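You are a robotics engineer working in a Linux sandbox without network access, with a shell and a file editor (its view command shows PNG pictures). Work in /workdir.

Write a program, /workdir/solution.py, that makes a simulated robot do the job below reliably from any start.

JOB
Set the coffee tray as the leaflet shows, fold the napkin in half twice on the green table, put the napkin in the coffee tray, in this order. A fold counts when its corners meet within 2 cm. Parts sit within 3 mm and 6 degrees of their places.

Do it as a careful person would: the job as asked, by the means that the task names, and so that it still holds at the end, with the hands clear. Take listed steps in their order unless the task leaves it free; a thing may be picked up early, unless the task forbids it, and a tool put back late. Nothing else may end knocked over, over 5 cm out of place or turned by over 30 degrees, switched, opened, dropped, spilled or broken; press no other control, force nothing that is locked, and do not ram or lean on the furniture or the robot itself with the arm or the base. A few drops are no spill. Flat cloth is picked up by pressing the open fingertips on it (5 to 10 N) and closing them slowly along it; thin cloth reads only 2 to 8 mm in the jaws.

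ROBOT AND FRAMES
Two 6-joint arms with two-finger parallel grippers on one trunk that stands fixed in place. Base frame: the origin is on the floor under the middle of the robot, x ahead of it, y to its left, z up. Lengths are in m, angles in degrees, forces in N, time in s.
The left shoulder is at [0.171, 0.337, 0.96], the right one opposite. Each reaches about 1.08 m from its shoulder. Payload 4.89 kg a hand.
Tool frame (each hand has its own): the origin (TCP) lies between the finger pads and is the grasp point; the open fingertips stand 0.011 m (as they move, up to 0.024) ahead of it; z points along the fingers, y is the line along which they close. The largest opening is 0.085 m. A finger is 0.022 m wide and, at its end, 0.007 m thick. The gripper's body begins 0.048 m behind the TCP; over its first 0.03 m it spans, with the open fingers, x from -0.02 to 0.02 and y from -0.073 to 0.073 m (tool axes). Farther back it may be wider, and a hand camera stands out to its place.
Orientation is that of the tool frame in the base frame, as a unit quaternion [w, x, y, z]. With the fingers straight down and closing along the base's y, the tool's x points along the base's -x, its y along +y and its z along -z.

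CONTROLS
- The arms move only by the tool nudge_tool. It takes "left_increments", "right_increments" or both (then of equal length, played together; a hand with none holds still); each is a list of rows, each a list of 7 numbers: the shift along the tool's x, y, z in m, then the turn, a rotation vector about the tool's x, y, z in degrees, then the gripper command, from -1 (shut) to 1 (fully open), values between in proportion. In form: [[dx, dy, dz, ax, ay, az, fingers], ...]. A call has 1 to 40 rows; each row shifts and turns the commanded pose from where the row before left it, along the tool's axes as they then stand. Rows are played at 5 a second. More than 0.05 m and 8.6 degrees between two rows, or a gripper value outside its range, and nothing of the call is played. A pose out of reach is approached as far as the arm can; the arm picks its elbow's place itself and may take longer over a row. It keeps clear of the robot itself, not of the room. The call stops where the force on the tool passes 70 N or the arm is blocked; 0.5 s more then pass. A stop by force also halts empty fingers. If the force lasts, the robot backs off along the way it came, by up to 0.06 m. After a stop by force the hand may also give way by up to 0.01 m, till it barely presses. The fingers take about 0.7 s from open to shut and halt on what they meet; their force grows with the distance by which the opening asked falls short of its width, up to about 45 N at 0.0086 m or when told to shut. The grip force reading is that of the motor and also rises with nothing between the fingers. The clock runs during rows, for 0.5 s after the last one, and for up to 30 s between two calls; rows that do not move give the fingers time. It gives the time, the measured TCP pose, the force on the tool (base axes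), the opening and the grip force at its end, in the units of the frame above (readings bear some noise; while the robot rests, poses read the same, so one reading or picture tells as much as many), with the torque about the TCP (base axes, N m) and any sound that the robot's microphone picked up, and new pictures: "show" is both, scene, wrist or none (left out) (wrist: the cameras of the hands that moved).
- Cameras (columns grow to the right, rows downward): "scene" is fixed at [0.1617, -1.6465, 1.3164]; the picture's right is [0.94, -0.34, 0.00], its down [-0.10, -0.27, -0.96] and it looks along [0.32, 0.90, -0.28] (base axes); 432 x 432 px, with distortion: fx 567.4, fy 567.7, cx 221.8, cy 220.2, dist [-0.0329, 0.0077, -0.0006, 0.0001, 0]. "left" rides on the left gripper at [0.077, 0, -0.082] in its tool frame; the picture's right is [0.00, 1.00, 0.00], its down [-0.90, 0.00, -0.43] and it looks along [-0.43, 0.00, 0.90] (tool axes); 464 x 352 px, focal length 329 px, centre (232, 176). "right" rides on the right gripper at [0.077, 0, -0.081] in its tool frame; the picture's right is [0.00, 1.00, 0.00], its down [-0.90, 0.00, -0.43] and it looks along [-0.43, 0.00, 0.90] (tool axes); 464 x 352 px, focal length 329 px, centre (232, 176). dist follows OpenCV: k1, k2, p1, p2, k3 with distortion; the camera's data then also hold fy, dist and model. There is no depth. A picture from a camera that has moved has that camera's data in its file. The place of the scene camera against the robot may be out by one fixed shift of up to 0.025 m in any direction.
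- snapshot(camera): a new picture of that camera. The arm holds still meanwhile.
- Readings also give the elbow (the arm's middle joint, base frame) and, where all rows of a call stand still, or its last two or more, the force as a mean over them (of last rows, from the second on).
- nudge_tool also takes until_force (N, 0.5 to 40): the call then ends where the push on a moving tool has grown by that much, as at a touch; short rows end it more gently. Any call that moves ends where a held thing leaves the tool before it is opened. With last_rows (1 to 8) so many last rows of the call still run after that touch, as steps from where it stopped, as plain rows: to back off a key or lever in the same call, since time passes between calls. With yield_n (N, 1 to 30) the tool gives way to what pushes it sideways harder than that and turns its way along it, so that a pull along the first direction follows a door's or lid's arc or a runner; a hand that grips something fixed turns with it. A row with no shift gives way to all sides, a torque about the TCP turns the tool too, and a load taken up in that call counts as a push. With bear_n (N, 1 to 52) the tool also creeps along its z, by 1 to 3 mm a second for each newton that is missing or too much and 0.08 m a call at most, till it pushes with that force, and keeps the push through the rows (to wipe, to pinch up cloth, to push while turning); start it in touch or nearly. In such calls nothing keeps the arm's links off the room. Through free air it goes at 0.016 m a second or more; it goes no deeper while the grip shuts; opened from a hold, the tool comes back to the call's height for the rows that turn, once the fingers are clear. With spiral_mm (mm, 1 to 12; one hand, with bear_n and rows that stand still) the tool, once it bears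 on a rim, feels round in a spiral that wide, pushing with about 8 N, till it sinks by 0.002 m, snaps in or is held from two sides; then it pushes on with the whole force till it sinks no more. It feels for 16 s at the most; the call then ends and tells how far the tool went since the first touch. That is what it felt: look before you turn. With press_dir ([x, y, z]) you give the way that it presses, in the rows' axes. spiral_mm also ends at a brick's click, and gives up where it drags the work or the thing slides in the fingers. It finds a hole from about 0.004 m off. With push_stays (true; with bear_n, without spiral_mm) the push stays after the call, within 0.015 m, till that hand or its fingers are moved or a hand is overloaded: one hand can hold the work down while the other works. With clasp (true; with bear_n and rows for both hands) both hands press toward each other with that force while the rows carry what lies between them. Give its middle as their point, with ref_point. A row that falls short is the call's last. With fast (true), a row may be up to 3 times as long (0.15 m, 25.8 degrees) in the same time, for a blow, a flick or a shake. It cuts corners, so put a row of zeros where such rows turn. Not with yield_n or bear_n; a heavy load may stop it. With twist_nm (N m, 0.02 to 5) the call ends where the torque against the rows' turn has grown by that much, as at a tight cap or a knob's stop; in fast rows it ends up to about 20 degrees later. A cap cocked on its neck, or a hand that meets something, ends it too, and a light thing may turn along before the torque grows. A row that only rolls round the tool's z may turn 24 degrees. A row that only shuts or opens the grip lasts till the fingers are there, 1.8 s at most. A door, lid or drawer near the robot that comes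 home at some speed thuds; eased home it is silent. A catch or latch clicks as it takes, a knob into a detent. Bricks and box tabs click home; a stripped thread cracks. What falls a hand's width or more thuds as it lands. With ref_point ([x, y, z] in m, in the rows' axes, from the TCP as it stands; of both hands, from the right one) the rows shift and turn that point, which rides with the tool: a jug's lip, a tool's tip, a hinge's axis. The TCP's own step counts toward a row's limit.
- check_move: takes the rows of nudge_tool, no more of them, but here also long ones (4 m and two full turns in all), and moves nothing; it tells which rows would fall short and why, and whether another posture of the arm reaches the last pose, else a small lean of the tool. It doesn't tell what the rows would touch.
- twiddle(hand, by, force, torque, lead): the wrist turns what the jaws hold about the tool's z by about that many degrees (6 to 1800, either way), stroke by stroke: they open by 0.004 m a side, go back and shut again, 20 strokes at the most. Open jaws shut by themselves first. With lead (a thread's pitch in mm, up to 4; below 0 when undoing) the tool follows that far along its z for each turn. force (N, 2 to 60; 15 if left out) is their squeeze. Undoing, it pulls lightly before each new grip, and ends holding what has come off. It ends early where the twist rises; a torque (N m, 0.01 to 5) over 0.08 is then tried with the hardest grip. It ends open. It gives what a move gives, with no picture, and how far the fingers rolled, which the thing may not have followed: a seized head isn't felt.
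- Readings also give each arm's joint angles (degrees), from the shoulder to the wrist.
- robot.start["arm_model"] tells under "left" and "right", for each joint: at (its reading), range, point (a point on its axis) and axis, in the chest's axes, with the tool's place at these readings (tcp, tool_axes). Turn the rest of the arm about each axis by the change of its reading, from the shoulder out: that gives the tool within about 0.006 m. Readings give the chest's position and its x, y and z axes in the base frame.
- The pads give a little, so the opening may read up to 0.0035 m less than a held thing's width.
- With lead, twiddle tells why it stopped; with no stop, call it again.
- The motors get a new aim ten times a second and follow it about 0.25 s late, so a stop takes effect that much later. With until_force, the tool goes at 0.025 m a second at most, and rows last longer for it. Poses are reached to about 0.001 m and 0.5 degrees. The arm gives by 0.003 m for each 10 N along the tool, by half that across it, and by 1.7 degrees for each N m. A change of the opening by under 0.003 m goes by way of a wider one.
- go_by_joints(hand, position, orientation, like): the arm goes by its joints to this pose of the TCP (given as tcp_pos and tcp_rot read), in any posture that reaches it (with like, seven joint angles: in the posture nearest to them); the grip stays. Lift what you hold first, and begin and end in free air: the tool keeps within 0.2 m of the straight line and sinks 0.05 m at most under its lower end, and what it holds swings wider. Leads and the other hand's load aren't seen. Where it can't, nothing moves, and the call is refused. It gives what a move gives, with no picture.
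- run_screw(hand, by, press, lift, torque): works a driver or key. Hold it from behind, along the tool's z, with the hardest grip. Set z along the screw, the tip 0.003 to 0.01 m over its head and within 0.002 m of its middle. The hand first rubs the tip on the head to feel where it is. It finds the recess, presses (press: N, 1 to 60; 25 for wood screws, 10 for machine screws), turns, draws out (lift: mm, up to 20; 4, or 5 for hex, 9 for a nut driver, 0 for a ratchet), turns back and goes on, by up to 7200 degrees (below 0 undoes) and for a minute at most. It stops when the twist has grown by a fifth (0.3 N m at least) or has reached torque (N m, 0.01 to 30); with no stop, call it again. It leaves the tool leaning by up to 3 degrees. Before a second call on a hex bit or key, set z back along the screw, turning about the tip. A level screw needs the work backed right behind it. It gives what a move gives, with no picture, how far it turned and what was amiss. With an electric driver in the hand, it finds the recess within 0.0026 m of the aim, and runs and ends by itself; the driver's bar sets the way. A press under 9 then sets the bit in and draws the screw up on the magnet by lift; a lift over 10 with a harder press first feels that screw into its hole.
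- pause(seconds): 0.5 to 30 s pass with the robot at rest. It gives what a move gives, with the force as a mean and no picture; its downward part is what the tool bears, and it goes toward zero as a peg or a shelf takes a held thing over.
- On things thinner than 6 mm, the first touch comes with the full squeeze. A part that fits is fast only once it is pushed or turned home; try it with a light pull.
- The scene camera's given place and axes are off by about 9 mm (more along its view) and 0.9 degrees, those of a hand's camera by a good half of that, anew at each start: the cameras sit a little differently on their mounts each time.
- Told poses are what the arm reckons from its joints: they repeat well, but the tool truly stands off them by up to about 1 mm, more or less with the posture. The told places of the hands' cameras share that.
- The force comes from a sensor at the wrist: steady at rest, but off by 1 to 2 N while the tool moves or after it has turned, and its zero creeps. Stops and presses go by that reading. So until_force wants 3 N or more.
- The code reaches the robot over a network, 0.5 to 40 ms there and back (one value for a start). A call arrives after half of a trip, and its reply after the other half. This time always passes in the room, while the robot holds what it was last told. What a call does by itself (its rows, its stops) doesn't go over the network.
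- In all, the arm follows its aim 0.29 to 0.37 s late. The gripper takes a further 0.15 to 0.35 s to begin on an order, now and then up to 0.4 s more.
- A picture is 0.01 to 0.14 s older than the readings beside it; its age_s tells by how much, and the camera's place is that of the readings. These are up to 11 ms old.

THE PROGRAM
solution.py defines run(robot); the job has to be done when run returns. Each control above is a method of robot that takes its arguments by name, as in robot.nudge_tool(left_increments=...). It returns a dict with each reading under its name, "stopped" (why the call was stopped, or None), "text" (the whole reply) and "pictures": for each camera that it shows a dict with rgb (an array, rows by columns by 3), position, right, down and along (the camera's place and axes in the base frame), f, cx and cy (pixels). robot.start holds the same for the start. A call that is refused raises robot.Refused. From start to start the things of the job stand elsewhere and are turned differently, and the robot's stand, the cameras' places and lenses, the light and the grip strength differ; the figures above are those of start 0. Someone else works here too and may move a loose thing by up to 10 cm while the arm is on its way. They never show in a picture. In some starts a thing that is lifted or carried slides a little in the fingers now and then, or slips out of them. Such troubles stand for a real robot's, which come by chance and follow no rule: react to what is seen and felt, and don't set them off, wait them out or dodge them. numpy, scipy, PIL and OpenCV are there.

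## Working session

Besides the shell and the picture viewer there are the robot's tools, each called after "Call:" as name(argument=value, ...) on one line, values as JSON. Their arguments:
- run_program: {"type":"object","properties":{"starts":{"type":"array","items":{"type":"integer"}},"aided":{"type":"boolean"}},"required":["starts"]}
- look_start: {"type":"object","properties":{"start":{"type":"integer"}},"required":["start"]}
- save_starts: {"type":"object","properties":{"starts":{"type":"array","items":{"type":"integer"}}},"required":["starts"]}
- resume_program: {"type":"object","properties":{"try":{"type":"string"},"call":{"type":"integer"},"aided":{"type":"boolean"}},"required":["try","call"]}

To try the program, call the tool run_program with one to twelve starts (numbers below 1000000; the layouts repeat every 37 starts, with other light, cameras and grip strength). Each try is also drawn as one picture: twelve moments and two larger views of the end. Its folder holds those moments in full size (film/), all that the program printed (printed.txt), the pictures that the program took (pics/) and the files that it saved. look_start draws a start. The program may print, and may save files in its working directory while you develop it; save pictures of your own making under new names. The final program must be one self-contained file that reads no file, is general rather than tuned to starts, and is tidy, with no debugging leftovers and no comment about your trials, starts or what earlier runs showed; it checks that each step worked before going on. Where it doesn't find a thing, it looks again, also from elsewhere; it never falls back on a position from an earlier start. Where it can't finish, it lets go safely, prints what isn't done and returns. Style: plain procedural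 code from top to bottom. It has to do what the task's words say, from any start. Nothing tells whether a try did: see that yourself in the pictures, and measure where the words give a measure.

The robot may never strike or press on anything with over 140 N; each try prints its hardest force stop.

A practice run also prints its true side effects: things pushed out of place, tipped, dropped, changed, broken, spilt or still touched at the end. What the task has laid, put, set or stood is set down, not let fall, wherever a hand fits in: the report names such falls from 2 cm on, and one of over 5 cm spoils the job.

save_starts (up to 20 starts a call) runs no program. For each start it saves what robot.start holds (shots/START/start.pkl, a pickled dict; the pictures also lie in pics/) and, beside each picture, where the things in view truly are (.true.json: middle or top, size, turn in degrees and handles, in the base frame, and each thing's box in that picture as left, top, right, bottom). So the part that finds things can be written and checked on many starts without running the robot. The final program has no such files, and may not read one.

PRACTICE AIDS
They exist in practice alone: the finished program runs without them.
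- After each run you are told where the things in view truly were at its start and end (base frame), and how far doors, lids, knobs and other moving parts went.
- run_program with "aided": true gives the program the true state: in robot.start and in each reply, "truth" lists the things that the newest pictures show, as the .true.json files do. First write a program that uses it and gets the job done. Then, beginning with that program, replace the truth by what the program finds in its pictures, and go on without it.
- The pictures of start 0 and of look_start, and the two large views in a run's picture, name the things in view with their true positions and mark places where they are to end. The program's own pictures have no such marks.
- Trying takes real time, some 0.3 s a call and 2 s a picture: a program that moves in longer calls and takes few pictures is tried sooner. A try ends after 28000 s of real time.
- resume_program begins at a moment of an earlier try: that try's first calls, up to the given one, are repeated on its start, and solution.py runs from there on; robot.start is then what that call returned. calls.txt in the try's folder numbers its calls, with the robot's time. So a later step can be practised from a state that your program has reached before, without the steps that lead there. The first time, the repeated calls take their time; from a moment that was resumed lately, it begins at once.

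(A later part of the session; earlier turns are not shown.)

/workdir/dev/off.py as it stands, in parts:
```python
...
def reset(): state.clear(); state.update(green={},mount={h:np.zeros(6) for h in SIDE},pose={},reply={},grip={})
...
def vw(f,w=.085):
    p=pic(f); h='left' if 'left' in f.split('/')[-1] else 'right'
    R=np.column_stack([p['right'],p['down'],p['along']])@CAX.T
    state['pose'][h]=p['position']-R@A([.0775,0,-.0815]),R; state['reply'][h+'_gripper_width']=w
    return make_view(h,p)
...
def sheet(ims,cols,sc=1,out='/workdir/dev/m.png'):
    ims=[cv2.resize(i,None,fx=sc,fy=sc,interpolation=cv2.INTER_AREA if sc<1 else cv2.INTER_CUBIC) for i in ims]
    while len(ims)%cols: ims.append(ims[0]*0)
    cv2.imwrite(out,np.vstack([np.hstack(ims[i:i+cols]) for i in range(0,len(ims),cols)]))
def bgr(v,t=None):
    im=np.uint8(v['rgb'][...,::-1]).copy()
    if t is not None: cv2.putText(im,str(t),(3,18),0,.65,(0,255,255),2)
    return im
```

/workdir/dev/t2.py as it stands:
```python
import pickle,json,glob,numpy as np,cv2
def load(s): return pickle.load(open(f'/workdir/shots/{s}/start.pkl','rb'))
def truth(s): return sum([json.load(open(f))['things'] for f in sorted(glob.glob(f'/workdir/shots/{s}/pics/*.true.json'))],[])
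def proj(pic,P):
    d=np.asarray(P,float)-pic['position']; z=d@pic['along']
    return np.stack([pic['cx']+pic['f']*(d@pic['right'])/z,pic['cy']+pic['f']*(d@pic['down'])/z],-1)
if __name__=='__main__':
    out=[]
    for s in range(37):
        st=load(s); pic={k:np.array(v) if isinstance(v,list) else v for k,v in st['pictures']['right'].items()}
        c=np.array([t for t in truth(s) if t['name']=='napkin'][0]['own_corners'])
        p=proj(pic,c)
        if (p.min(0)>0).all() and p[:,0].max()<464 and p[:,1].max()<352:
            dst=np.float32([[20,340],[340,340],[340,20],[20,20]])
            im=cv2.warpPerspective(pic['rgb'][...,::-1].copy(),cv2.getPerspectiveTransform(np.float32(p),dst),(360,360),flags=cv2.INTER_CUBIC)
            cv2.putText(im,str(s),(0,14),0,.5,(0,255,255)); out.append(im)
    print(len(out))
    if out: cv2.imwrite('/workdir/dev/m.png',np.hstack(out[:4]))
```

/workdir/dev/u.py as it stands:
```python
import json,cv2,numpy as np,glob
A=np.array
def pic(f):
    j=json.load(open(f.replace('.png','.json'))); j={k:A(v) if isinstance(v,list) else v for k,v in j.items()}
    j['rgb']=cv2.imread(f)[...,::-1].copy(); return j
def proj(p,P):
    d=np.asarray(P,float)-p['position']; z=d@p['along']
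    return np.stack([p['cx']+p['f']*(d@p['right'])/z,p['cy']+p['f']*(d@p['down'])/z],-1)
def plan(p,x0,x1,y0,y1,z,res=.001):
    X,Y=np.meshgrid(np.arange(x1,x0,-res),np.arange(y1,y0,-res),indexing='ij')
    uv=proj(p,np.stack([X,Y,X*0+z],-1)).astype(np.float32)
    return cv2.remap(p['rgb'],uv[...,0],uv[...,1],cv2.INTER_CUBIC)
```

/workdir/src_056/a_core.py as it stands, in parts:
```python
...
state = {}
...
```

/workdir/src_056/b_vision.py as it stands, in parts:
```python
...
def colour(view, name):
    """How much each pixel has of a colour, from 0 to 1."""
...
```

View /workdir/dev/m.png

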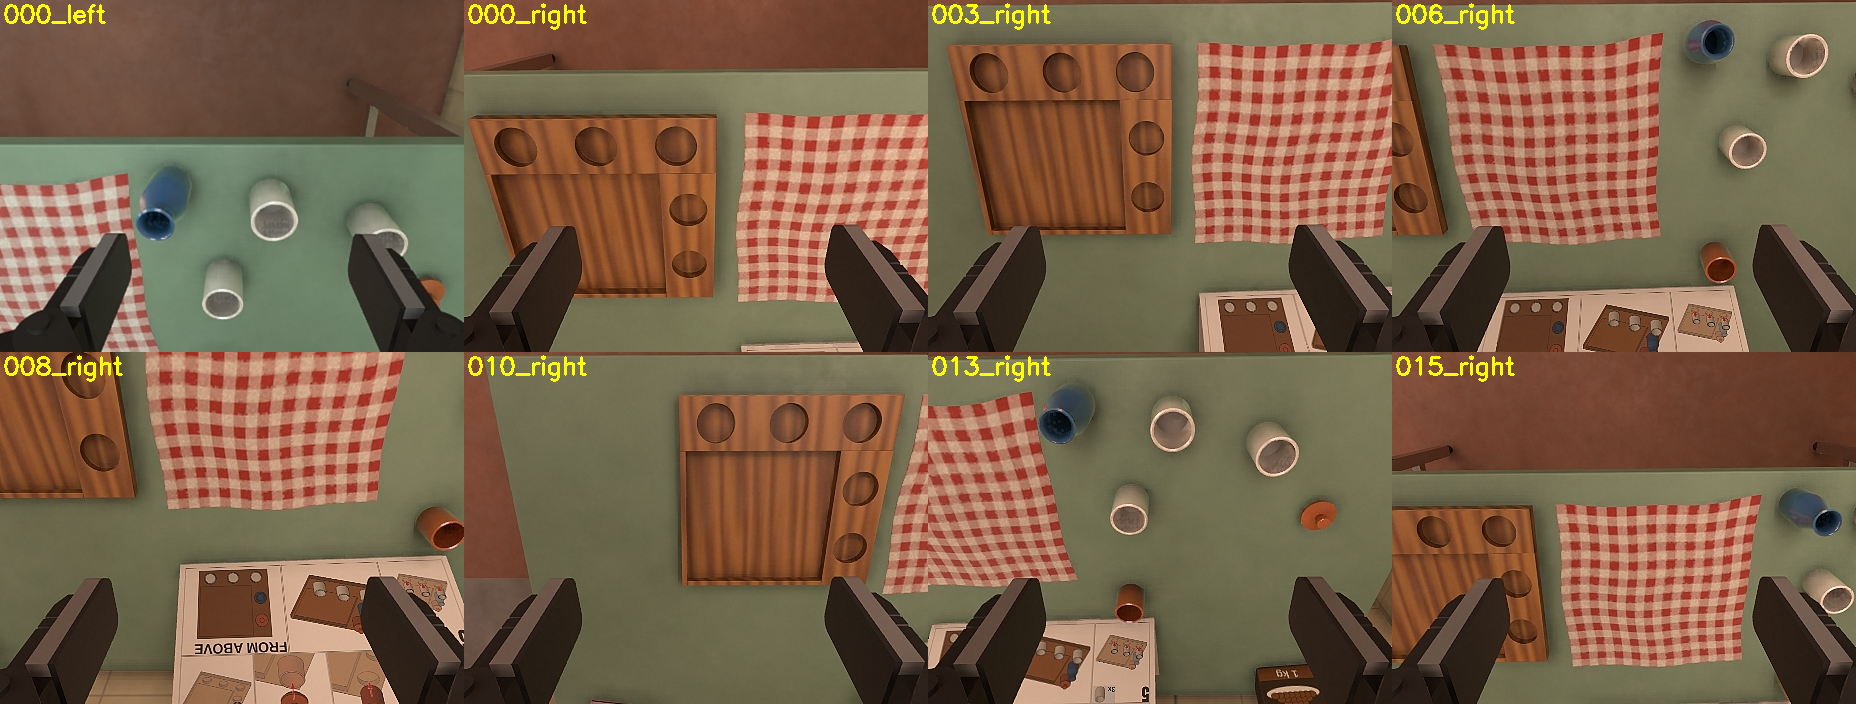

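View /workdir/dev/m2.png

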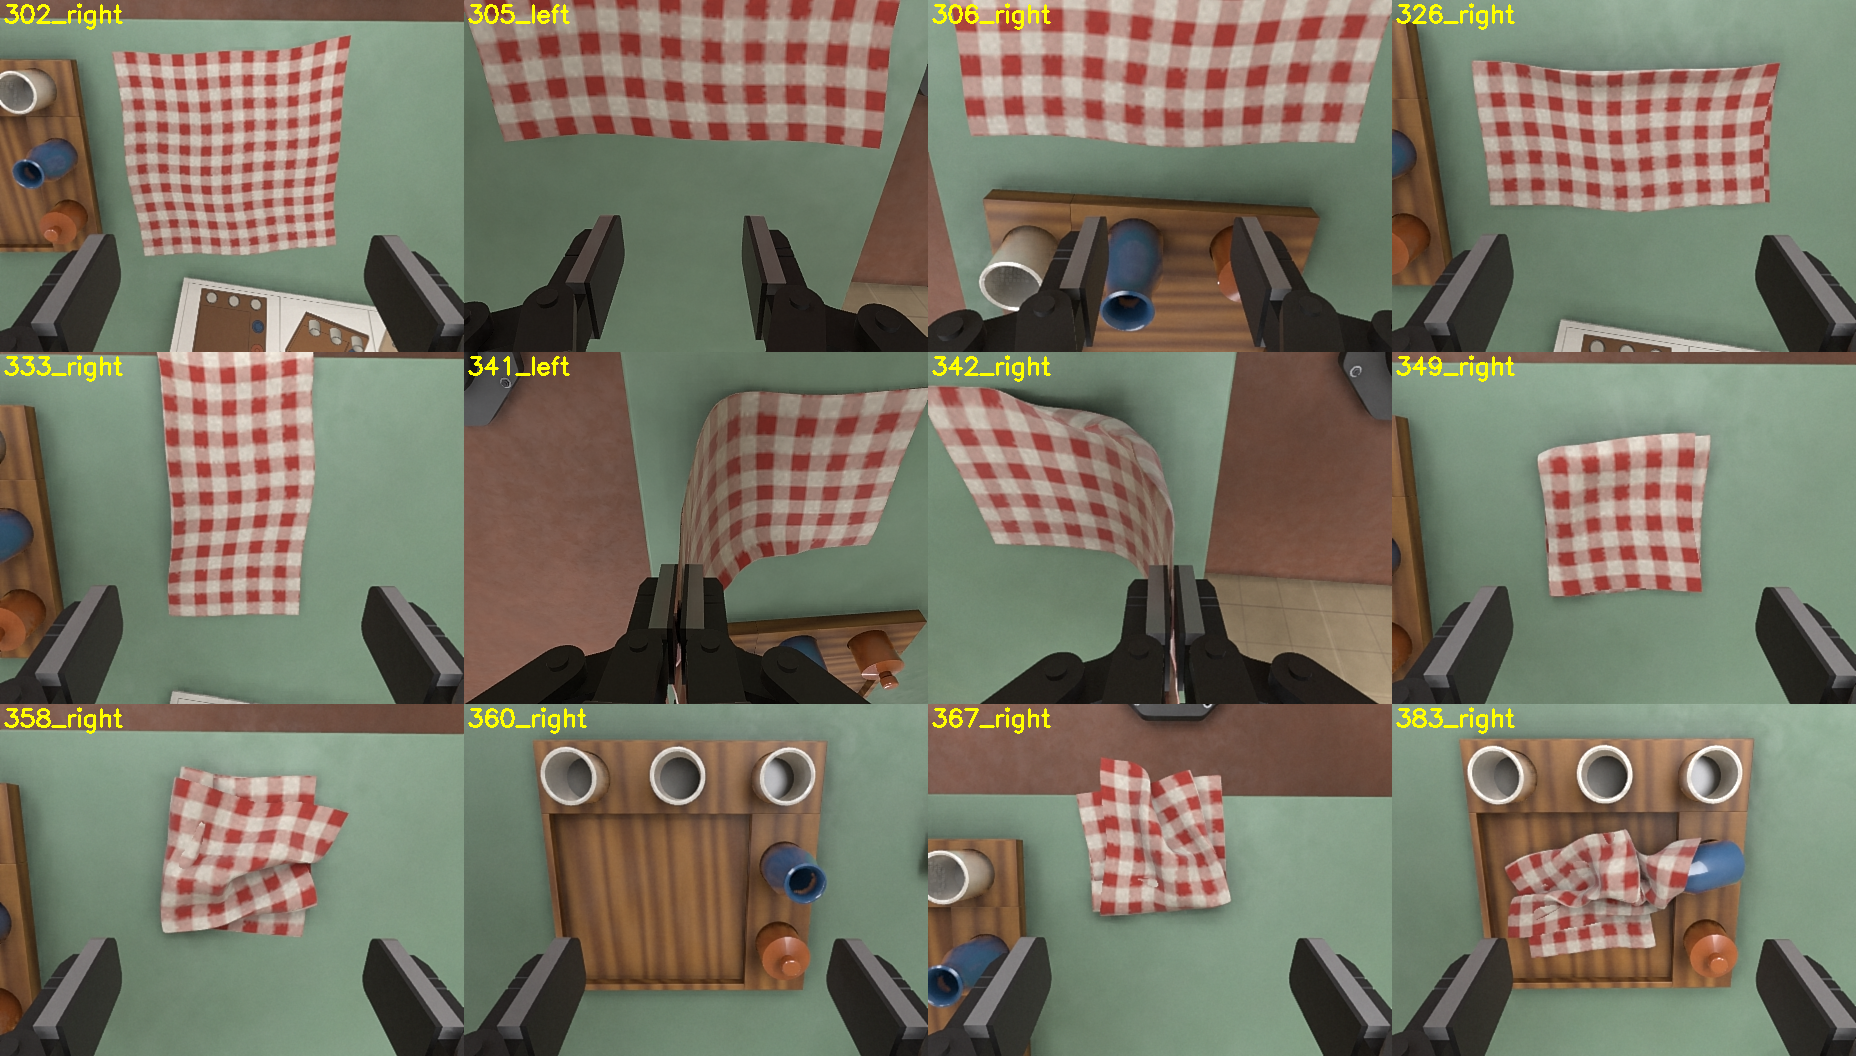

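```bash
cd /workdir && cat src/b_vision.py && cat dev/off.py
```

```text
# ------------------------------------------------------------------ vision

def make_view(hand, picture):
    """A picture with its camera, its colours relative to the table's green and the fingers masked out."""
    rgb = picture["rgb"].astype(np.float32)
    logs = np.log(cv2.GaussianBlur(rgb, (0, 0), 0.6) + 4)
    tint = np.dstack([logs[..., 0] - logs[..., 1], logs[..., 2] - logs[..., 1], logs[..., 1]])
    few = tint[::4, ::4].reshape(-1, 3)
    few = few[(few[:, 0] < -0.08) & (few[:, 0] > -0.45) & (few[:, 1] < -0.02) & (few[:, 2] > 3.8)]
    if len(few) > 300 or hand not in state["green"]:
        state["green"][hand] = np.median(few, 0) if len(few) else np.array([-0.18, -0.15, 4.85])
    view = dict(hand=hand, rgb=rgb, tint=(tint - state["green"][hand]).astype(np.float32), f=picture["f"],
                centre=np.array([picture["cx"], picture["cy"]]), told_eye=np.array(picture["position"]),
                told_axes=np.column_stack([picture["right"], picture["down"], picture["along"]]))
    view = mounted(view, state["mount"][hand])
    position, rotation = pose(hand)
    width = opening(hand)
    hidden = np.zeros(rgb.shape[:2], np.uint8)
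    for side in (1, -1):
        finger = [(x * half, side * y, z) for x in (1, -1) for half, y, z in (
            (0.011, width / 2 - 0.001, tip_lead(width)), (0.011, width / 2 + 0.009, tip_lead(width)),
            (0.014, width / 2 + 0.022, tip_lead(width) - 0.04), (0.02, 0.07, -0.05), (0.011, width / 2 - 0.001, -0.04))]
        outline = cv2.convexHull(to_pixels(view, position + finger @ rotation.T).astype(np.int32))
        cv2.fillConvexPoly(hidden, outline, 1)
    view["free"] = 1 - cv2.dilate(hidden, np.ones((7, 7), np.uint8)).astype(np.float32)
    return view


def look(hand):
    reply = state["robot"].snapshot(camera=hand)
    dbg_picture(hand, reply)  #DBG
    return make_view(hand, reply["pictures"][hand])


def mounted(view, mount):
    """The view with its camera shifted and turned on its mount."""
    return dict(view, eye=view["told_eye"] + view["told_axes"] @ mount[:3],
                axes=view["told_axes"] @ Rotation.from_rotvec(mount[3:]).as_matrix())


def to_pixels(view, points):
    local = (np.asarray(points, float) - view["eye"]) @ view["axes"]
    return local[..., :2] / np.maximum(local[..., 2:], 0.01) * view["f"] + view["centre"]


def to_plane(view, pixels, z):
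    flat = (np.asarray(pixels, float) - view["centre"]) / view["f"]
    rays = np.concatenate([flat, np.ones_like(flat[..., :1])], -1) @ view["axes"].T
    return view["eye"] + rays * (z - view["eye"][2]) / np.minimum(rays[..., 2:], -0.01)


def sample(view, image, points):
    """The image's values at a two-dimensional array of points in the room; zero outside the picture."""
    pixels = to_pixels(view, points).astype(np.float32)
    return cv2.remap(image, pixels[..., 0], pixels[..., 1], cv2.INTER_LINEAR)


def grid(centre, half, z, cell):
    steps = np.arange(-half, half + cell / 2, cell)
    x, y = np.meshgrid(centre[0] + steps, centre[1] + steps, indexing="ij")
    return np.dstack([x, y, np.full_like(x, z)])


def ramp(values, low, high):
    return np.clip((values - low) / (high - low), 0, 1)


def colour(view, name):
    """How much each pixel has of a colour, from 0 to 1."""
    red, blue, light = np.moveaxis(view["tint"], 2, 0)
    if name == "green":
        share = ramp(red, 0.16, 0.06) * ramp(abs(blue), 0.2, 0.1)
    elif name == "white":
        share = ramp(red, 0.06, 0.16) * ramp(red, 0.42, 0.32) * ramp(abs(blue - 0.12), 0.2, 0.12)
        share *= ramp(light, -2.0, -1.6)
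    elif name == "clay":
        share = ramp(red + 0.4 * blue, 0.40, 0.56) * ramp(blue, 0.06, -0.02)
    elif name == "blue":
        share = ramp(blue - 0.3 * red, 0.16, 0.32)
    elif name == "wood":
        share = ramp(red, 0.2, 0.35) * ramp(blue, -0.03, -0.13)
    else:
        share = ramp(red, 0.72, 0.88) * ramp(blue, -0.08, 0.0)
    return (share * view["free"]).astype(np.float32)


def edge_shifts(view, image, points, normals, reach):
    """How far along each normal the image falls most steeply, by how much, and whether that is in view.

    In an image of several channels any change counts as a fall.
    """
    steps = np.linspace(-reach, reach, 25)
    across = points[:, None] + normals[:, None] * steps[:, None]
    fall = -np.diff(sample(view, image, across), axis=1)
    fall = norm(fall, 2) if fall.ndim == 3 else np.maximum(fall, 0)
    fall = cv2.GaussianBlur(fall, (7, 1), 1.2)
    peak = np.maximum(fall - 0.7 * fall.max(1, keepdims=True), 0)
    peak *= abs(np.arange(24) - fall.argmax(1)[:, None]) <= 4
    shifts = peak @ (steps[1:] + steps[:-1]) / 2 / (peak.sum(1) + 1e-9)
    return shifts, fall.max(1), sample(view, view["free"], across).min(1) > 0.9


def robust_fit(rows, values, weights, scale):
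    """Least squares that lets go of values which disagree by much more than `scale`."""
    trust = weights
    for widen in (6, 3, 1.5, 1, 1):
        weighted = rows.T * trust
        fit = np.linalg.solve(weighted @ rows + 0.05 * np.eye(len(weighted)), weighted @ values)
        trust = weights / (1 + ((values - rows @ fit) / (scale * widen)) ** 2) ** 2
    return fit


def calibrate(views, centre):
    """Find how the camera sits on its mount: the napkin's pattern must agree between the views."""
    plan = grid(centre, 0.15, CLOTH_Z, 0.001)
    mount = np.zeros(6)
    for reach in (14, 6, 3):
        placed = [mounted(view, mount) for view in views]
        flats = [sample(view, view["tint"][..., 0] * view["free"], plan) for view in placed]
        pairs = []
        for i in range(len(views)):
            for j in range(min(i, 1) if reach > 10 else i):
                here, there = [], []
                for row in range(35, 270, 25):
                    for column in range(35, 270, 25):
                        patch = flats[i][row - 20:row + 21, column - 20:column + 21]
                        if patch.std() < 0.1 or patch.min() < 0.08:
                            continue
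                        window = flats[j][row - 20 - reach:row + 21 + reach, column - 20 - reach:column + 21 + reach]
                        match = cv2.matchTemplate(window, patch, cv2.TM_CCOEFF_NORMED)
                        a, b = np.unravel_index(match.argmax(), match.shape)
                        if match[a, b] < 0.93 or min(a, b) == 0 or max(a, b) == 2 * reach:
                            continue
                        shift = [k - reach + 0.5 * (m[0] - m[2]) / (m[0] - 2 * m[1] + m[2])
                                 for k, m in ((a, match[a - 1:a + 2, b]), (b, match[a, b - 1:b + 2]))]
                        here.append(plan[row, column])
                        there.append(plan[row, column] + at_height(shift, 0) * 0.001)
                if here:
                    pairs.append((i, j, to_pixels(placed[i], here), to_pixels(placed[j], there)))

        def misfit(trial):
            tried = [mounted(view, trial) for view in views]
            gaps = [(to_plane(tried[i], a, CLOTH_Z) - to_plane(tried[j], b, CLOTH_Z))[:, :2].ravel() * 1000
                    for i, j, a, b in pairs]
            return np.concatenate(gaps + [trial * [100, 100, 100, 50, 50, 50]])

        result = least_squares(misfit, mount, loss="cauchy", f_scale=1.5 if reach > 10 else 0.5, x_scale=0.001)
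        mount = result.x
    dbg("calibrated", len(result.fun), np.median(abs(result.fun)), mount[:3] * 1000, np.degrees(mount[3:]))  #DBG
    return mount if len(result.fun) > 150 and np.median(abs(result.fun)) < 0.5 else None


def rim_strength(view, kind, feet):
    """For each of some feet, how well the picture's edges run along the rims of a part that stands there."""
    height, radius = PARTS[kind]["height"], PARTS[kind]["mouth"]
    rims = [(height, radius), (0.007, PART_RADIUS) if kind == "lid" else (height, radius - 0.003)]
    points = feet[:, None] + np.concatenate([EZ * z + size * RING for z, size in rims])
    image = np.log(cv2.GaussianBlur(view["rgb"], (0, 0), 0.8) + 12)
    reach = np.tile(RING, (2, 1)) * (0.0004 + norm(feet.mean(0) - view["eye"]) / view["f"])
    across, along = (norm(sample(view, image, points + step) - sample(view, image, points - step), 2)
                     for step in (reach, np.cross(EZ, reach)))
    seen = np.minimum(sample(view, view["free"], points + reach), sample(view, view["free"], points - reach)) > 0.99
    strength = np.tanh(np.maximum(across - along, 0) / 0.25) * seen
    facing = np.tile(RING, (2, 1)) @ direction(heading(view["eye"] - feet.mean(0))) > 0.7
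    return np.sqrt(strength.sum(1) / (seen.sum(1) + 30) * strength[:, facing].mean(1))


def top_colour(view, kind, feet):
    """For each of some feet, how much of a part's colour lies where its top would be."""
    part = PARTS[kind]
    radii = {"lid": [0.018], "beaker": [0.022, 0.014]}.get(kind, [part["mouth"] - 0.002])
    ring = EZ * (0.01 if kind == "lid" else part["height"]) + np.concatenate([size * RING[::4] for size in radii])
    share = cv2.dilate(colour(view, part["colour"]), np.ones((3, 3), np.uint8))
    return np.concatenate([sample(view, share, some[:, None] + ring).mean(1)
                           for some in np.array_split(feet, len(feet) // 20000 + 1)])


def locate(view, kind, near, half):
    """Find an upright part about a place by its rims; give its foot and how clear it is."""
    for half, cell in ((half, 0.0015), (0.0015, 0.0003)):
        feet = grid(near, half, near[2], cell).reshape(-1, 3)
        clear = rim_strength(view, kind, feet) * np.sqrt(top_colour(view, kind, feet))
        near = feet[clear.argmax()]
    return near, clear.max() * (1.25 if kind == "lid" else 1)


def is_hollow(view, top):
    """Whether a round clay top at this place is dark inside, as the open pot is and the lid is not."""
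    inside = top + np.array([0.011, 0.014, 0.017])[:, None, None] * RING
    return np.percentile(sample(view, view["tint"][..., 2], inside), 25) < -0.75


def find_parts(view, kinds):
    """The parts that stand upright in a view, best first, as (clearness, kind, foot)."""
    feet = on_ground(grid(to_plane(view, view["centre"], TABLE_Z), 0.33, TABLE_Z, 0.003).reshape(-1, 3))
    feet = feet[(feet[:, 0] > state["edge"]) & (feet[:, 0] < state["edge"] + 0.55)]
    found = []
    for kind in set(kinds):
        share = top_colour(view, kind, feet)
        likely = feet[np.argsort(-share)[:min(4000, (share > 0.6).sum())]]
        strength = rim_strength(view, kind, likely) if len(likely) else []
        for _ in range(8):
            if max(strength, default=0) < 0.15:
                break
            foot, clear = locate(view, kind, likely[strength.argmax()], 0.003)
            strength[norm((likely - foot)[:, :2], 1) < 0.03] = 0
            top = foot + EZ * (0.008 if kind == "lid" else 0.045)
            likeness = PARTS[kind]["colour"] != "clay" or is_hollow(view, top) == (kind == "sugar pot")
            if clear > 0.45 and likeness and not is_placed(foot):
                found.append((clear, kind, foot))
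    return distinct(found)


def is_placed(foot):
    return any(norm((foot - in_tray(place, z))[:2]) < 0.03 and foot[2] < z + 0.03 for _, place, z in state["placed"])


def distinct(found):
    kept = []
    for clear, kind, foot in sorted(found, key=lambda entry: -entry[0]):
        if all(norm((foot - other)[:2]) > 0.04 for _, _, other in kept):
            kept.append((clear, kind, foot))
    return kept


def mosaic(views, name, plan):
    """The share of a colour at each point of a plan, over the views that see the point, and how many do."""
    seen = sum(sample(view, view["free"], plan) for view in views)
    return sum(sample(view, colour(view, name), plan) for view in views) / np.maximum(seen, 0.5), seen


def fallen_spots(views, kind, tops):
    """Places that show a patch of a part's colour which no known part accounts for, the likeliest first."""
    plan = grid([state["edge"], 0.0], 0.9, TABLE_Z + 0.03, 0.004)
    share = mosaic(views, PARTS[kind]["colour"], plan)[0]
    patch = cv2.GaussianBlur(share, (0, 0), 2.5) - 0.7 * cv2.blur(share, (30, 30))
    patch[abs(plan[..., 0] - state["edge"] - 0.2) > 0.2] = 0
    patch[norm(plan[..., None, :2] - tops[:, :2], 3).min(2) < 0.04] = 0
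    peaks = (patch > 0.45) & (patch == cv2.dilate(patch, np.ones((21, 21), np.uint8)))
    return plan[peaks][np.argsort(-patch[peaks])]


def outline_fit(view, kind, middles, axes, reach):
    """For each of some poses, how well the outline of a part in that pose bounds the part's colour."""
    height = PARTS[kind]["height"]
    heights, radii = np.transpose(CARAFE_OUTLINE if kind == "carafe" else [(0, 0.024), (height, 0.024)])
    middles, axes = middles[:, None], axes[:, None]
    toward = unit(view["eye"] - middles)
    across = unit(np.cross(axes, toward))
    facing = (axes * toward).sum(2, keepdims=True)
    levels = np.linspace(0.08, 0.92, 7)[:, None] * height
    cos, sin = RING[2:36:4, :1], RING[2:36:4, 1:2]
    points, normals = [], []
    for side, radius in ((1, radii[-1]), (-1, radii[0])):
        points.append(middles + axes * (levels - height / 2) + side * across * np.interp(levels, heights, radii))
        normals.append(np.repeat(side * across, len(levels), 1))
        outward = side * np.sign(facing) * np.cross(axes, across)
        points.append(middles + side * axes * height / 2 + radius * (cos * across + sin * outward))
        normals.append(unit(cos * across * abs(facing) + sin * side * np.cross(toward, across)))
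    points, normals = np.concatenate(points, 1), np.concatenate(normals, 1)
    image = np.dstack([view["tint"], colour(view, PARTS[kind]["colour"])])
    inner, outer = (sample(view, image, points + side * reach * normals) for side in (-1, 1))
    edge = inner[..., 3] * (np.tanh(norm((inner - outer)[..., :3], 2) / 0.3) + 1 - outer[..., 3]) / 2
    return edge.mean(1) * sample(view, image, (points + middles) / 2)[..., 3].mean(1)


def mouth_vote(view, kind, middle, axis):
    """How much a view speaks for this axis pointing to a part's mouth, which is darker inside than at its rim."""
    toward = unit(view["eye"] - middle)
    across = unit(np.cross(axis, toward))
    ring = (RING[:, :1] * across + RING[:, 1:2] * np.cross(across, axis))[abs(RING[:, 0]) > 0.6]
    end = middle + np.sign(axis @ toward) * axis * PARTS[kind]["height"] / 2
    light = sample(view, view["tint"][..., 2], end + np.arange(0.012, 0.0255, 0.001)[:, None, None] * ring)
    darker = np.median(light[8:].max(0) - light[:7].min(0))
    return (axis @ toward) ** 3 * (darker - (0.2 if kind == "beaker" else 0.5))


def fit_fallen(views, kind, near):
    """Find a part that lies or leans about a place; give its middle, its axis and how clear it is."""
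    random = np.random.default_rng(0)
    axes = unit(random.normal(size=(20000, 3)) * [1, 1, 0])
    axes[::2] = unit(axes[::2] + EZ * random.uniform(0, 3, (10000, 1)))
    middles = near + random.normal(0, 0.012, axes.shape)
    middles[:, 2] = TABLE_Z + 0.003 + PART_RADIUS * norm(axes[:, :2], 1) + PARTS[kind]["height"] / 2 * axes[:, 2]
    for spread in 0.78 ** np.arange(10):
        clear = np.mean([outline_fit(view, kind, middles, axes, max(0.003 * spread, 0.0012)) for view in views], 0)
        best = np.tile(np.argsort(-clear)[:150], 20)
        middle, axis = middles[best[0]], axes[best[0]]
        middles = middles[best] + random.normal(0, 0.004 * spread, (len(best), 3))
        axes = unit(axes[best] + random.normal(0, 0.2 * spread, (len(best), 3)))
    if kind != "carafe" and axis[2] < 0.5 and sum(mouth_vote(view, kind, middle, axis) for view in views) < 0:
        axis = -axis
    return middle, unit(at_height(axis, 0)) if abs(axis[2]) < 0.2 else axis, clear.max()


def largest_patch(mask):
    count, labels, sizes, _ = cv2.connectedComponentsWithStats(mask.astype(np.uint8))
    return labels == 1 + sizes[1:, cv2.CC_STAT_AREA].argmax() if count > 1 else labels > 0


def box_around(points):
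    """Middle, turn (within 45 degrees of straight) and sides of the smallest box round some points."""
    middle, sides, angle = cv2.minAreaRect(points[:, :2].astype(np.float32))
    quarters = round(angle / 90)
    return np.array(middle), angle - 90 * quarters, np.roll(sides, quarters)


def find_tray(views):
    """The tray's place and turn, or None."""
    plan = grid([0.9, -0.25], 0.5, TRAY_TOP_Z, 0.004)
    wood = cv2.morphologyEx(mosaic(views, "wood", plan)[0], cv2.MORPH_OPEN, np.ones((3, 3), np.uint8))
    points = plan[largest_patch(wood > 0.5)]
    if len(points) < 1500:
        return None
    middle, yaw, sides = box_around(points)
    return np.array([*middle, yaw]) if abs(sides - 2 * TRAY_HALF).max() < 0.03 else None


def fit_tray(views, tray, first_reach=0.008):
    """Draw the tray's rim and pockets onto the pictures; give its pose and the share of the rim that fits."""
    along = np.linspace(-0.92, 0.92, 40)[:, None]
    sides = [(normal * TRAY_HALF + along * normal[::-1] * TRAY_HALF, np.tile(normal, (40, 1)))
             for normal in np.array([[1.0, 0], [-1, 0], [0, 1], [0, -1]])]
    ring = RING[::2, :2]
    pockets = [(place + POCKET_RADIUS * ring, ring) for _, place, z in LEAFLET if z == TRAY_FLOOR_Z]
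    places, outward = (np.pad(np.concatenate(part), ((0, 0), (0, 1))) for part in zip(*sides, *pockets))
    on_rim = np.arange(len(places)) < 160
    for reach in (first_reach, first_reach / 2, 0.004, 0.003):
        rows, values, weights, counted = [], [], [], []
        for view in views:
            arms, normals = places @ turn(EZ, tray[2]).T, outward @ turn(EZ, tray[2]).T
            points = arms + at_height(tray, TRAY_TOP_Z)
            points[on_rim & (((view["eye"] - points) * normals).sum(1) > 0), 2] = TABLE_Z
            shifts, fall, seen = edge_shifts(view, view["rgb"], points, normals, reach)
            if reach > 0.004:
                shifts, fall, seen = edge_shifts(view, colour(view, "wood"), points, normals, reach)
                fall = fall * 30 * on_rim
            rows.append(np.column_stack([normals[:, :2], np.cross(arms, normals)[:, 2] / 0.14]))
            values.append(shifts)
            weights.append(seen * ramp(fall, 0.6, 2.0))
            counted.append(seen & on_rim)
        rows, values, weights, counted = (np.concatenate(part) for part in (rows, values, weights, counted))
        step = robust_fit(rows, values, weights, max(reach / 5, 0.0006))
        tray = tray + step * [1, 1, np.degrees(1 / 0.14)]
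    good = counted & (weights > 0.5) & (abs(values - rows @ step) < 0.0015)
    return tray, good.sum() / max(counted.sum(), 60)


def find_table_edge(views, near_y):
    """Where the green table begins in x, about this y, or None."""
    xs = np.arange(0.4, 0.95, 0.002)
    plan = np.dstack(np.broadcast_arrays(xs[None], near_y + np.linspace(-0.2, 0.2, 41)[:, None], TABLE_Z))
    green, seen = mosaic(views, "green", plan)
    rises = (green[:, 6:] > 0.8) & (green[:, :-6] < 0.2) & (seen[:, :-6] > 0.5) & (np.cumsum(green, 1)[:, :-6] < 2)
    if rises.any(1).sum() < 8:
        return None
    points = plan[:, 0].copy()
    points[:, 0] = np.median(xs[rises.argmax(1)][rises.any(1)]) + 0.004
    fits = [edge_shifts(view, view["rgb"], points, np.tile(EX, (41, 1)), 0.008) for view in views]
    return points[0, 0] + np.median(np.concatenate([shifts[seen] for shifts, _, seen in fits]))
# offline use of the sources
import sys,glob,json,pickle; sys.path.insert(0,'/workdir/dev')
exec(''.join(open(f).read() for f in sorted(glob.glob('/workdir/src/*.py'))))
from u import pic
from t2 import truth,load
A=np.array
np.set_printoptions(precision=4,suppress=True,linewidth=200)
VERB=[False]
def dbg(*a):
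    if VERB[0]: print(*a)
def dbg_call(*a): pass
def dbg_picture(*a): pass
def reset(): state.clear(); state.update(green={},mount={h:np.zeros(6) for h in SIDE},pose={},reply={},grip={})
reset()
CAX=A([[0,1,0],[-.9037,0,-.4282],[-.4282,0,.9037]]).T
def vw(f,w=.085):
    p=pic(f); h='left' if 'left' in f.split('/')[-1] else 'right'
    R=np.column_stack([p['right'],p['down'],p['along']])@CAX.T
    state['pose'][h]=p['position']-R@A([.0775,0,-.0815]),R; state['reply'][h+'_gripper_width']=w
    return make_view(h,p)
KIND={'coffee beaker':'beaker','sugar pot':'sugar pot','sugar pot lid':'lid','milk carafe':'carafe'}
def draw(v,P,im,c=(0,255,255),k=1):
    for q in to_pixels(v,P).reshape(-1,2): cv2.circle(im,tuple(((q+.5)*k*8-4).astype(int).tolist()),4,c,-1,cv2.LINE_AA,3)
def runviews(run):
    V=pickle.load(open(run+'/views.pkl','rb')); fs=[f for f in sorted(glob.glob(run+'/pics/*.png'),key=lambda f:int(f.split('/')[-1].split('_')[0])) if '/000_' not in f and 'scene' not in f]
    assert len(fs)==len(V),(len(fs),len(V))
    for (n,d),f in zip(V.items(),fs): d['file']=f
    return V
def rv(d,mount=None):
    h=d['hand']; state['pose'][h]=d['pose']; state['reply'][h+'_gripper_width']=d['width']; state['mount'][h]=d['mount'] if mount is None else mount; state.update(d['state'])
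    return make_view(h,pic(d['file']))
def sheet(ims,cols,sc=1,out='/workdir/dev/m.png'):
    ims=[cv2.resize(i,None,fx=sc,fy=sc,interpolation=cv2.INTER_AREA if sc<1 else cv2.INTER_CUBIC) for i in ims]
    while len(ims)%cols: ims.append(ims[0]*0)
    cv2.imwrite(out,np.vstack([np.hstack(ims[i:i+cols]) for i in range(0,len(ims),cols)]))
def bgr(v,t=None):
    im=np.uint8(v['rgb'][...,::-1]).copy()
    if t is not None: cv2.putText(im,str(t),(3,18),0,.65,(0,255,255),2)
    return im
```

```bash
cd /workdir && cat src/c_survey.py && cat src/z_main.py && ls runs/056_start199/pics | head -30
```

```text
# ------------------------------------------------------------------ survey

def look_at(hand, target, distance, yaw=0.0, tilt=-10.0):
    """Look at a point from this distance, leaning the hand further out where the arm needs it."""
    for lean in np.arange(tilt, 40, 5.0):
        rotation = downward(yaw, lean)
        position = target - rotation @ (distance * CAMERA_ALONG + CAMERA_PLACE)
        position[2] = max(position[2], TRAVEL_Z)
        if stretch(hand, position, rotation) < REACH - 0.01:
            break
    while stretch(hand, position, rotation) > REACH - 0.01:
        position = position - 0.01 * direction(from_shoulder(hand, position))
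    move({hand: way_to(hand, position, rotation, OPEN)}, step=0.048, swing=8.4, hold=1)
    return look(hand)


def cloth_mask(views, plan):
    """Where a plan shows the checked cloth."""
    cell = plan[1, 0, 0] - plan[0, 0, 0]
    red, seen = mosaic(views, "red", plan)
    bare = mosaic(views, "green", plan)[0] + mosaic(views, "wood", plan)[0]
    near = cv2.dilate((red > 0.5).astype(np.uint8), np.ones((2 * int(0.021 / cell) + 1,) * 2, np.uint8))
    mask = (near > 0) & (bare < 0.5) & (seen > 0.5)
    return largest_patch(cv2.morphologyEx(mask.astype(np.uint8), cv2.MORPH_OPEN, np.ones((3, 3), np.uint8)))


def napkin_box(views):
    """Middle, turn and sides of the napkin, or None."""
    plan = grid([0.85, 0.0], 0.5, CLOTH_Z, 0.003)
    points = plan[cloth_mask(views, plan)]
    return box_around(points) if len(points) > 1000 else None


def survey_table():
    """Find the tray, the napkin and the table's edge, and calibrate both cameras over the napkin."""
    park("left")
    views = []
    for count, (x, y) in enumerate([(0.8, -0.3), (0.8, 0.0), (0.95, -0.15), (0.8, -0.55), (0.8, 0.2), (0.65, -0.15)]):
        views.append(look_at("right", np.array([x, y, TABLE_Z]), 0.5, tilt=-5))
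        tray, box = find_tray(views), napkin_box(views)
        if count and tray is not None and box is not None and min(box[2]) > NAPKIN - 0.02:
            break
    else:
        raise RuntimeError("the tray and the spread napkin were not both found")
    middle = at_height(box[0], CLOTH_Z)
    for hand in ("right", "left"):
        park(OTHER[hand])
        seen = []
        for shift in (0.0, 0.04, -0.04):
            for yaw, tilt, distance, aside in ((0, -10, 0.36, 0), (-60, -10, 0.3, 0), (0, -20, 0.24, 0.05),
                                               (60, -10, 0.3, 0), (90, -10, 0.3, 0), (0, 0, 0.3, -0.1)):
                target = middle + [shift - 0.05, SIDE[hand] * (0.02 - aside), 0]
                seen.append(look_at(hand, target, distance, SIDE[hand] * yaw, tilt))
            mount = calibrate(seen[-6:], middle)
            if mount is not None:
                break
        else:
            raise RuntimeError(f"the {hand} camera could not be calibrated")
        state["mount"][hand] = mount
    views = [mounted(view, state["mount"][view["hand"]]) for view in views + seen]
    state["tray"] = fit_tray(views[:2], tray, 0.02)[0]
    state["napkin"] = napkin_box(views)
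    state["edge"] = find_table_edge(views, middle[1])
    dbg("survey", state["tray"], state["napkin"], state["edge"])  #DBG
    if state["edge"] is None:
        raise RuntimeError("the table's edge was not found")


def survey_parts():
    """Look over the table until all parts that are not yet in the tray are found; stand up those that have fallen."""
    wanted = [kind for kind, _, _ in LEAFLET[len(state["placed"]):]]
    left_of_napkin = state["napkin"][0][1] + NAPKIN / 2
    found, views = [], []
    spots = [("left", 0.2, 0.12, 0), ("left", 0.2, 0.36, 0), ("left", 0.36, 0.25, 0), ("left", 0.12, 0.25, 30),
             ("left", 0.2, -0.1, -30), ("left", 0.25, 0.55, 0), ("right", 0.2, -0.2, 0), ("right", 0.2, -0.45, 0)]
    for hand, ahead, aside, yaw in spots:
        park(OTHER[hand])
        views.append(look_at(hand, np.array([state["edge"] + ahead, left_of_napkin + aside, TABLE_Z]), 0.42, yaw, -5))
        found += find_parts(views[-1], wanted)
        state["loose"], missing = [], list(wanted)
        for clear, kind, foot in distinct(found):
            if clear > CLEAR and kind in missing:
                state["loose"].append(dict(kind=kind, foot=foot))
                missing.remove(kind)
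        if len(views) > 1 and not missing:
            break
    dbg_parts(state["loose"])  #DBG
    for kind in missing:
        recover_fallen(dict(kind=kind), views)


def is_known(foot, but=None):
    return any(norm((foot - part["foot"])[:2]) < 0.02 for part in state["loose"] if part is not but)


def find_again(hand, part, spot):
    """Look for a part that has slipped out of the fingers or been moved; failing that, forget where all parts were."""
    views = []
    for yaw in (0, 45):
        views.append(look_at(hand, at_height(spot, TABLE_Z), 0.36, SIDE[hand] * -yaw))
        for clear, _, foot in find_parts(views[-1], [part["kind"]]):
            if clear > CLEAR and not is_known(foot, part):
                dbg("RES found again", part["kind"], clear, foot)  #DBG
                part["foot"] = foot
                return
    if not recover_fallen(part, views):
        state["loose"] = []


# ----------------------------------------------------------------- the job

def check_tray():
    """See that every part still stands in its place and that the napkin lies folded within the recess."""
    view = look_at_tray()
    dbg_truth("in tray")  #DBG
    plan = grid(in_tray(RECESS, 0), 0.16, TRAY_TOP_Z, 0.002)
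    checks = plan[cv2.morphologyEx(mosaic([view], "red", plan)[0], cv2.MORPH_OPEN, np.ones((3, 3), np.uint8)) > 0.5]
    if len(checks) < 200 or outside(checks, in_tray(RECESS, 0), state["tray"][2], RECESS_HALF).max() > 0.01:
        raise RuntimeError("the napkin does not lie within the tray's recess")
    dbg("RES final", np.sqrt(cloth_mask([view], plan).sum()) * 0.002)  #DBG
    if abs(np.sqrt(cloth_mask([view], plan).sum()) * 0.002 - NAPKIN / 2) > 0.011:
        raise RuntimeError("the napkin did not stay folded")
    for kind, place, z in LEAFLET[1:]:
        foot, clear = locate(view, kind, in_tray(place, z), 0.008)
        dbg("RES final", kind, round(clear, 2), _mm(foot - in_tray(place, z)))  #DBG
        if clear < 0.35 or norm(foot - in_tray(place, z)) > 0.005:
            raise RuntimeError(f"the {kind} was not seen in its place at the end")


def stand_down():
    """Lower whatever is held until it rests, let go and draw the hands back."""
    holding = [hand for hand in SIDE if opening(hand) > state["grip"][hand] + 0.001]
    if holding:
        drop = min(pose(hand)[0][2] for hand in holding) - TABLE_Z - 0.02
        try_move(shifted(holding, -EZ * max(drop, 0)), step=0.01, until_force=5)
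    for hand in SIDE:
        if pose(hand)[0][2] < TRAVEL_Z - 0.002:
            try_move(shifted([hand], 0, min(OPEN, opening(hand) + 0.016)), rows=3, hold=2)
            try_move(shifted([hand], -0.07 * pose(hand)[1][:, 2]), step=0.012)


def run(robot):
    state.update(robot=robot, pose={}, green={}, loose=[], placed=[], grip={hand: OPEN for hand in SIDE},
                 mount={hand: np.zeros(6) for hand in SIDE})
    take_reply(robot.start, {})
    dbg_begin(robot)  #DBG
    to_do = ["set the coffee tray", "fold the napkin twice", "lay the napkin in the tray"]
    try:
        survey_table()
        set_tray()
        to_do.pop(0)
        square = second_fold(first_fold())
        to_do.pop(0)
        lay_in_tray(square)
        check_tray()
        print("Done: the tray is set and the folded napkin lies in it.")
    except Exception as trouble:
        print(f"Stopped because {trouble}. Not done: {', '.join(to_do)}.")
        dbg("RES ERR", trouble)  #DBG
        stand_down()
    for hand in SIDE:
        try_move({hand: way_to(hand, rest_place(hand), downward(), OPEN)}, step=0.048, swing=8.4)
000_left.json
000_left.png
000_right.json
000_right.png
000_scene.json
000_scene.png
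003_right.json
003_right.png
006_right.json
006_right.png
008_right.json
008_right.png
010_right.json
010_right.png
013_right.json
013_right.png
015_right.json
015_right.png
```

```bash
cd /workdir && cat > dev/t60.py <<'E'
exec(open('/workdir/dev/off.py').read())
import glob
def stats(f):
    p=pic(f); rgb=p['rgb'].astype(np.float32)
    logs=np.log(cv2.GaussianBlur(rgb,(0,0),.6)+4)
    t=np.dstack([logs[...,0]-logs[...,1],logs[...,2]-logs[...,1],logs[...,1]])
    return t
run='runs/056_start199'
ims=[]
for f in sorted(glob.glob(run+'/pics/0*_right.png')):
    reset(); v=vw(f)
    t=stats(f)
    few=t[::4,::4].reshape(-1,3)
    sel=(few[:, 0] < -0.08) & (few[:, 0] > -0.45) & (few[:, 1] < -0.02) & (few[:, 2] > 3.8)
    H,xe,ye=np.histogram2d(few[:,0],few[:,1],bins=[np.arange(-.6,1.2,.03),np.arange(-.9,.6,.03)])
    pk=np.argsort(-H.ravel())[:4]
    print(f,sel.sum(),state['green'],[(round(xe[i//H.shape[1]],2),round(ye[i%H.shape[1]],2),int(H.ravel()[i])) for i in pk])
    ims.append(bgr(v,f[-13:-10]))
    ims.append(np.uint8(255*np.dstack([colour(v,'wood'),colour(v,'green'),colour(v,'red')])))
sheet(ims,4,.7)
E
python dev/t60.py
```

```text
runs/056_start199/pics/000_right.png 0 {'right': array([-0.18, -0.15,  4.85])} [(np.float64(0.0), np.float64(-0.3), 1480), (np.float64(0.48), np.float64(-0.33), 524), (np.float64(0.0), np.float64(-0.33), 519), (np.float64(0.48), np.float64(-0.3), 502)]
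runs/056_start199/pics/003_right.png 0 {'right': array([-0.18, -0.15,  4.85])} [(np.float64(0.0), np.float64(-0.33), 1200), (np.float64(0.0), np.float64(-0.3), 959), (np.float64(0.36), np.float64(-0.21), 491), (np.float64(0.03), np.float64(-0.27), 470)]
runs/056_start199/pics/006_right.png 8 {'right': array([-0.0927, -0.0971,  4.3603], dtype=float32)} [(np.float64(0.0), np.float64(-0.3), 2473), (np.float64(0.0), np.float64(-0.33), 790), (np.float64(0.0), np.float64(-0.27), 659), (np.float64(0.36), np.float64(-0.21), 482)]
runs/056_start199/pics/008_right.png 0 {'right': array([-0.18, -0.15,  4.85])} [(np.float64(0.0), np.float64(-0.3), 1743), (np.float64(0.0), np.float64(-0.33), 1156), (np.float64(0.18), np.float64(-0.18), 764), (np.float64(0.36), np.float64(-0.21), 514)]
runs/056_start199/pics/010_right.png 0 {'right': array([-0.18, -0.15,  4.85])} [(np.float64(0.0), np.float64(-0.3), 2180), (np.float64(0.0), np.float64(-0.33), 1847), (np.float64(0.03), np.float64(-0.27), 452), (np.float64(0.48), np.float64(-0.3), 267)]
runs/056_start199/pics/013_right.png 21 {'right': array([-0.1159, -0.072 ,  4.313 ], dtype=float32)} [(np.float64(0.0), np.float64(-0.3), 2618), (np.float64(0.0), np.float64(-0.33), 2543), (np.float64(0.18), np.float64(-0.18), 449), (np.float64(0.36), np.float64(-0.21), 329)]
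runs/056_start199/pics/015_right.png 11 {'right': array([-0.1228, -0.0532,  4.2887], dtype=float32)} [(np.float64(0.0), np.float64(-0.3), 1314), (np.float64(0.48), np.float64(-0.33), 764), (np.float64(0.48), np.float64(-0.3), 678), (np.float64(0.51), np.float64(-0.33), 536)]
```

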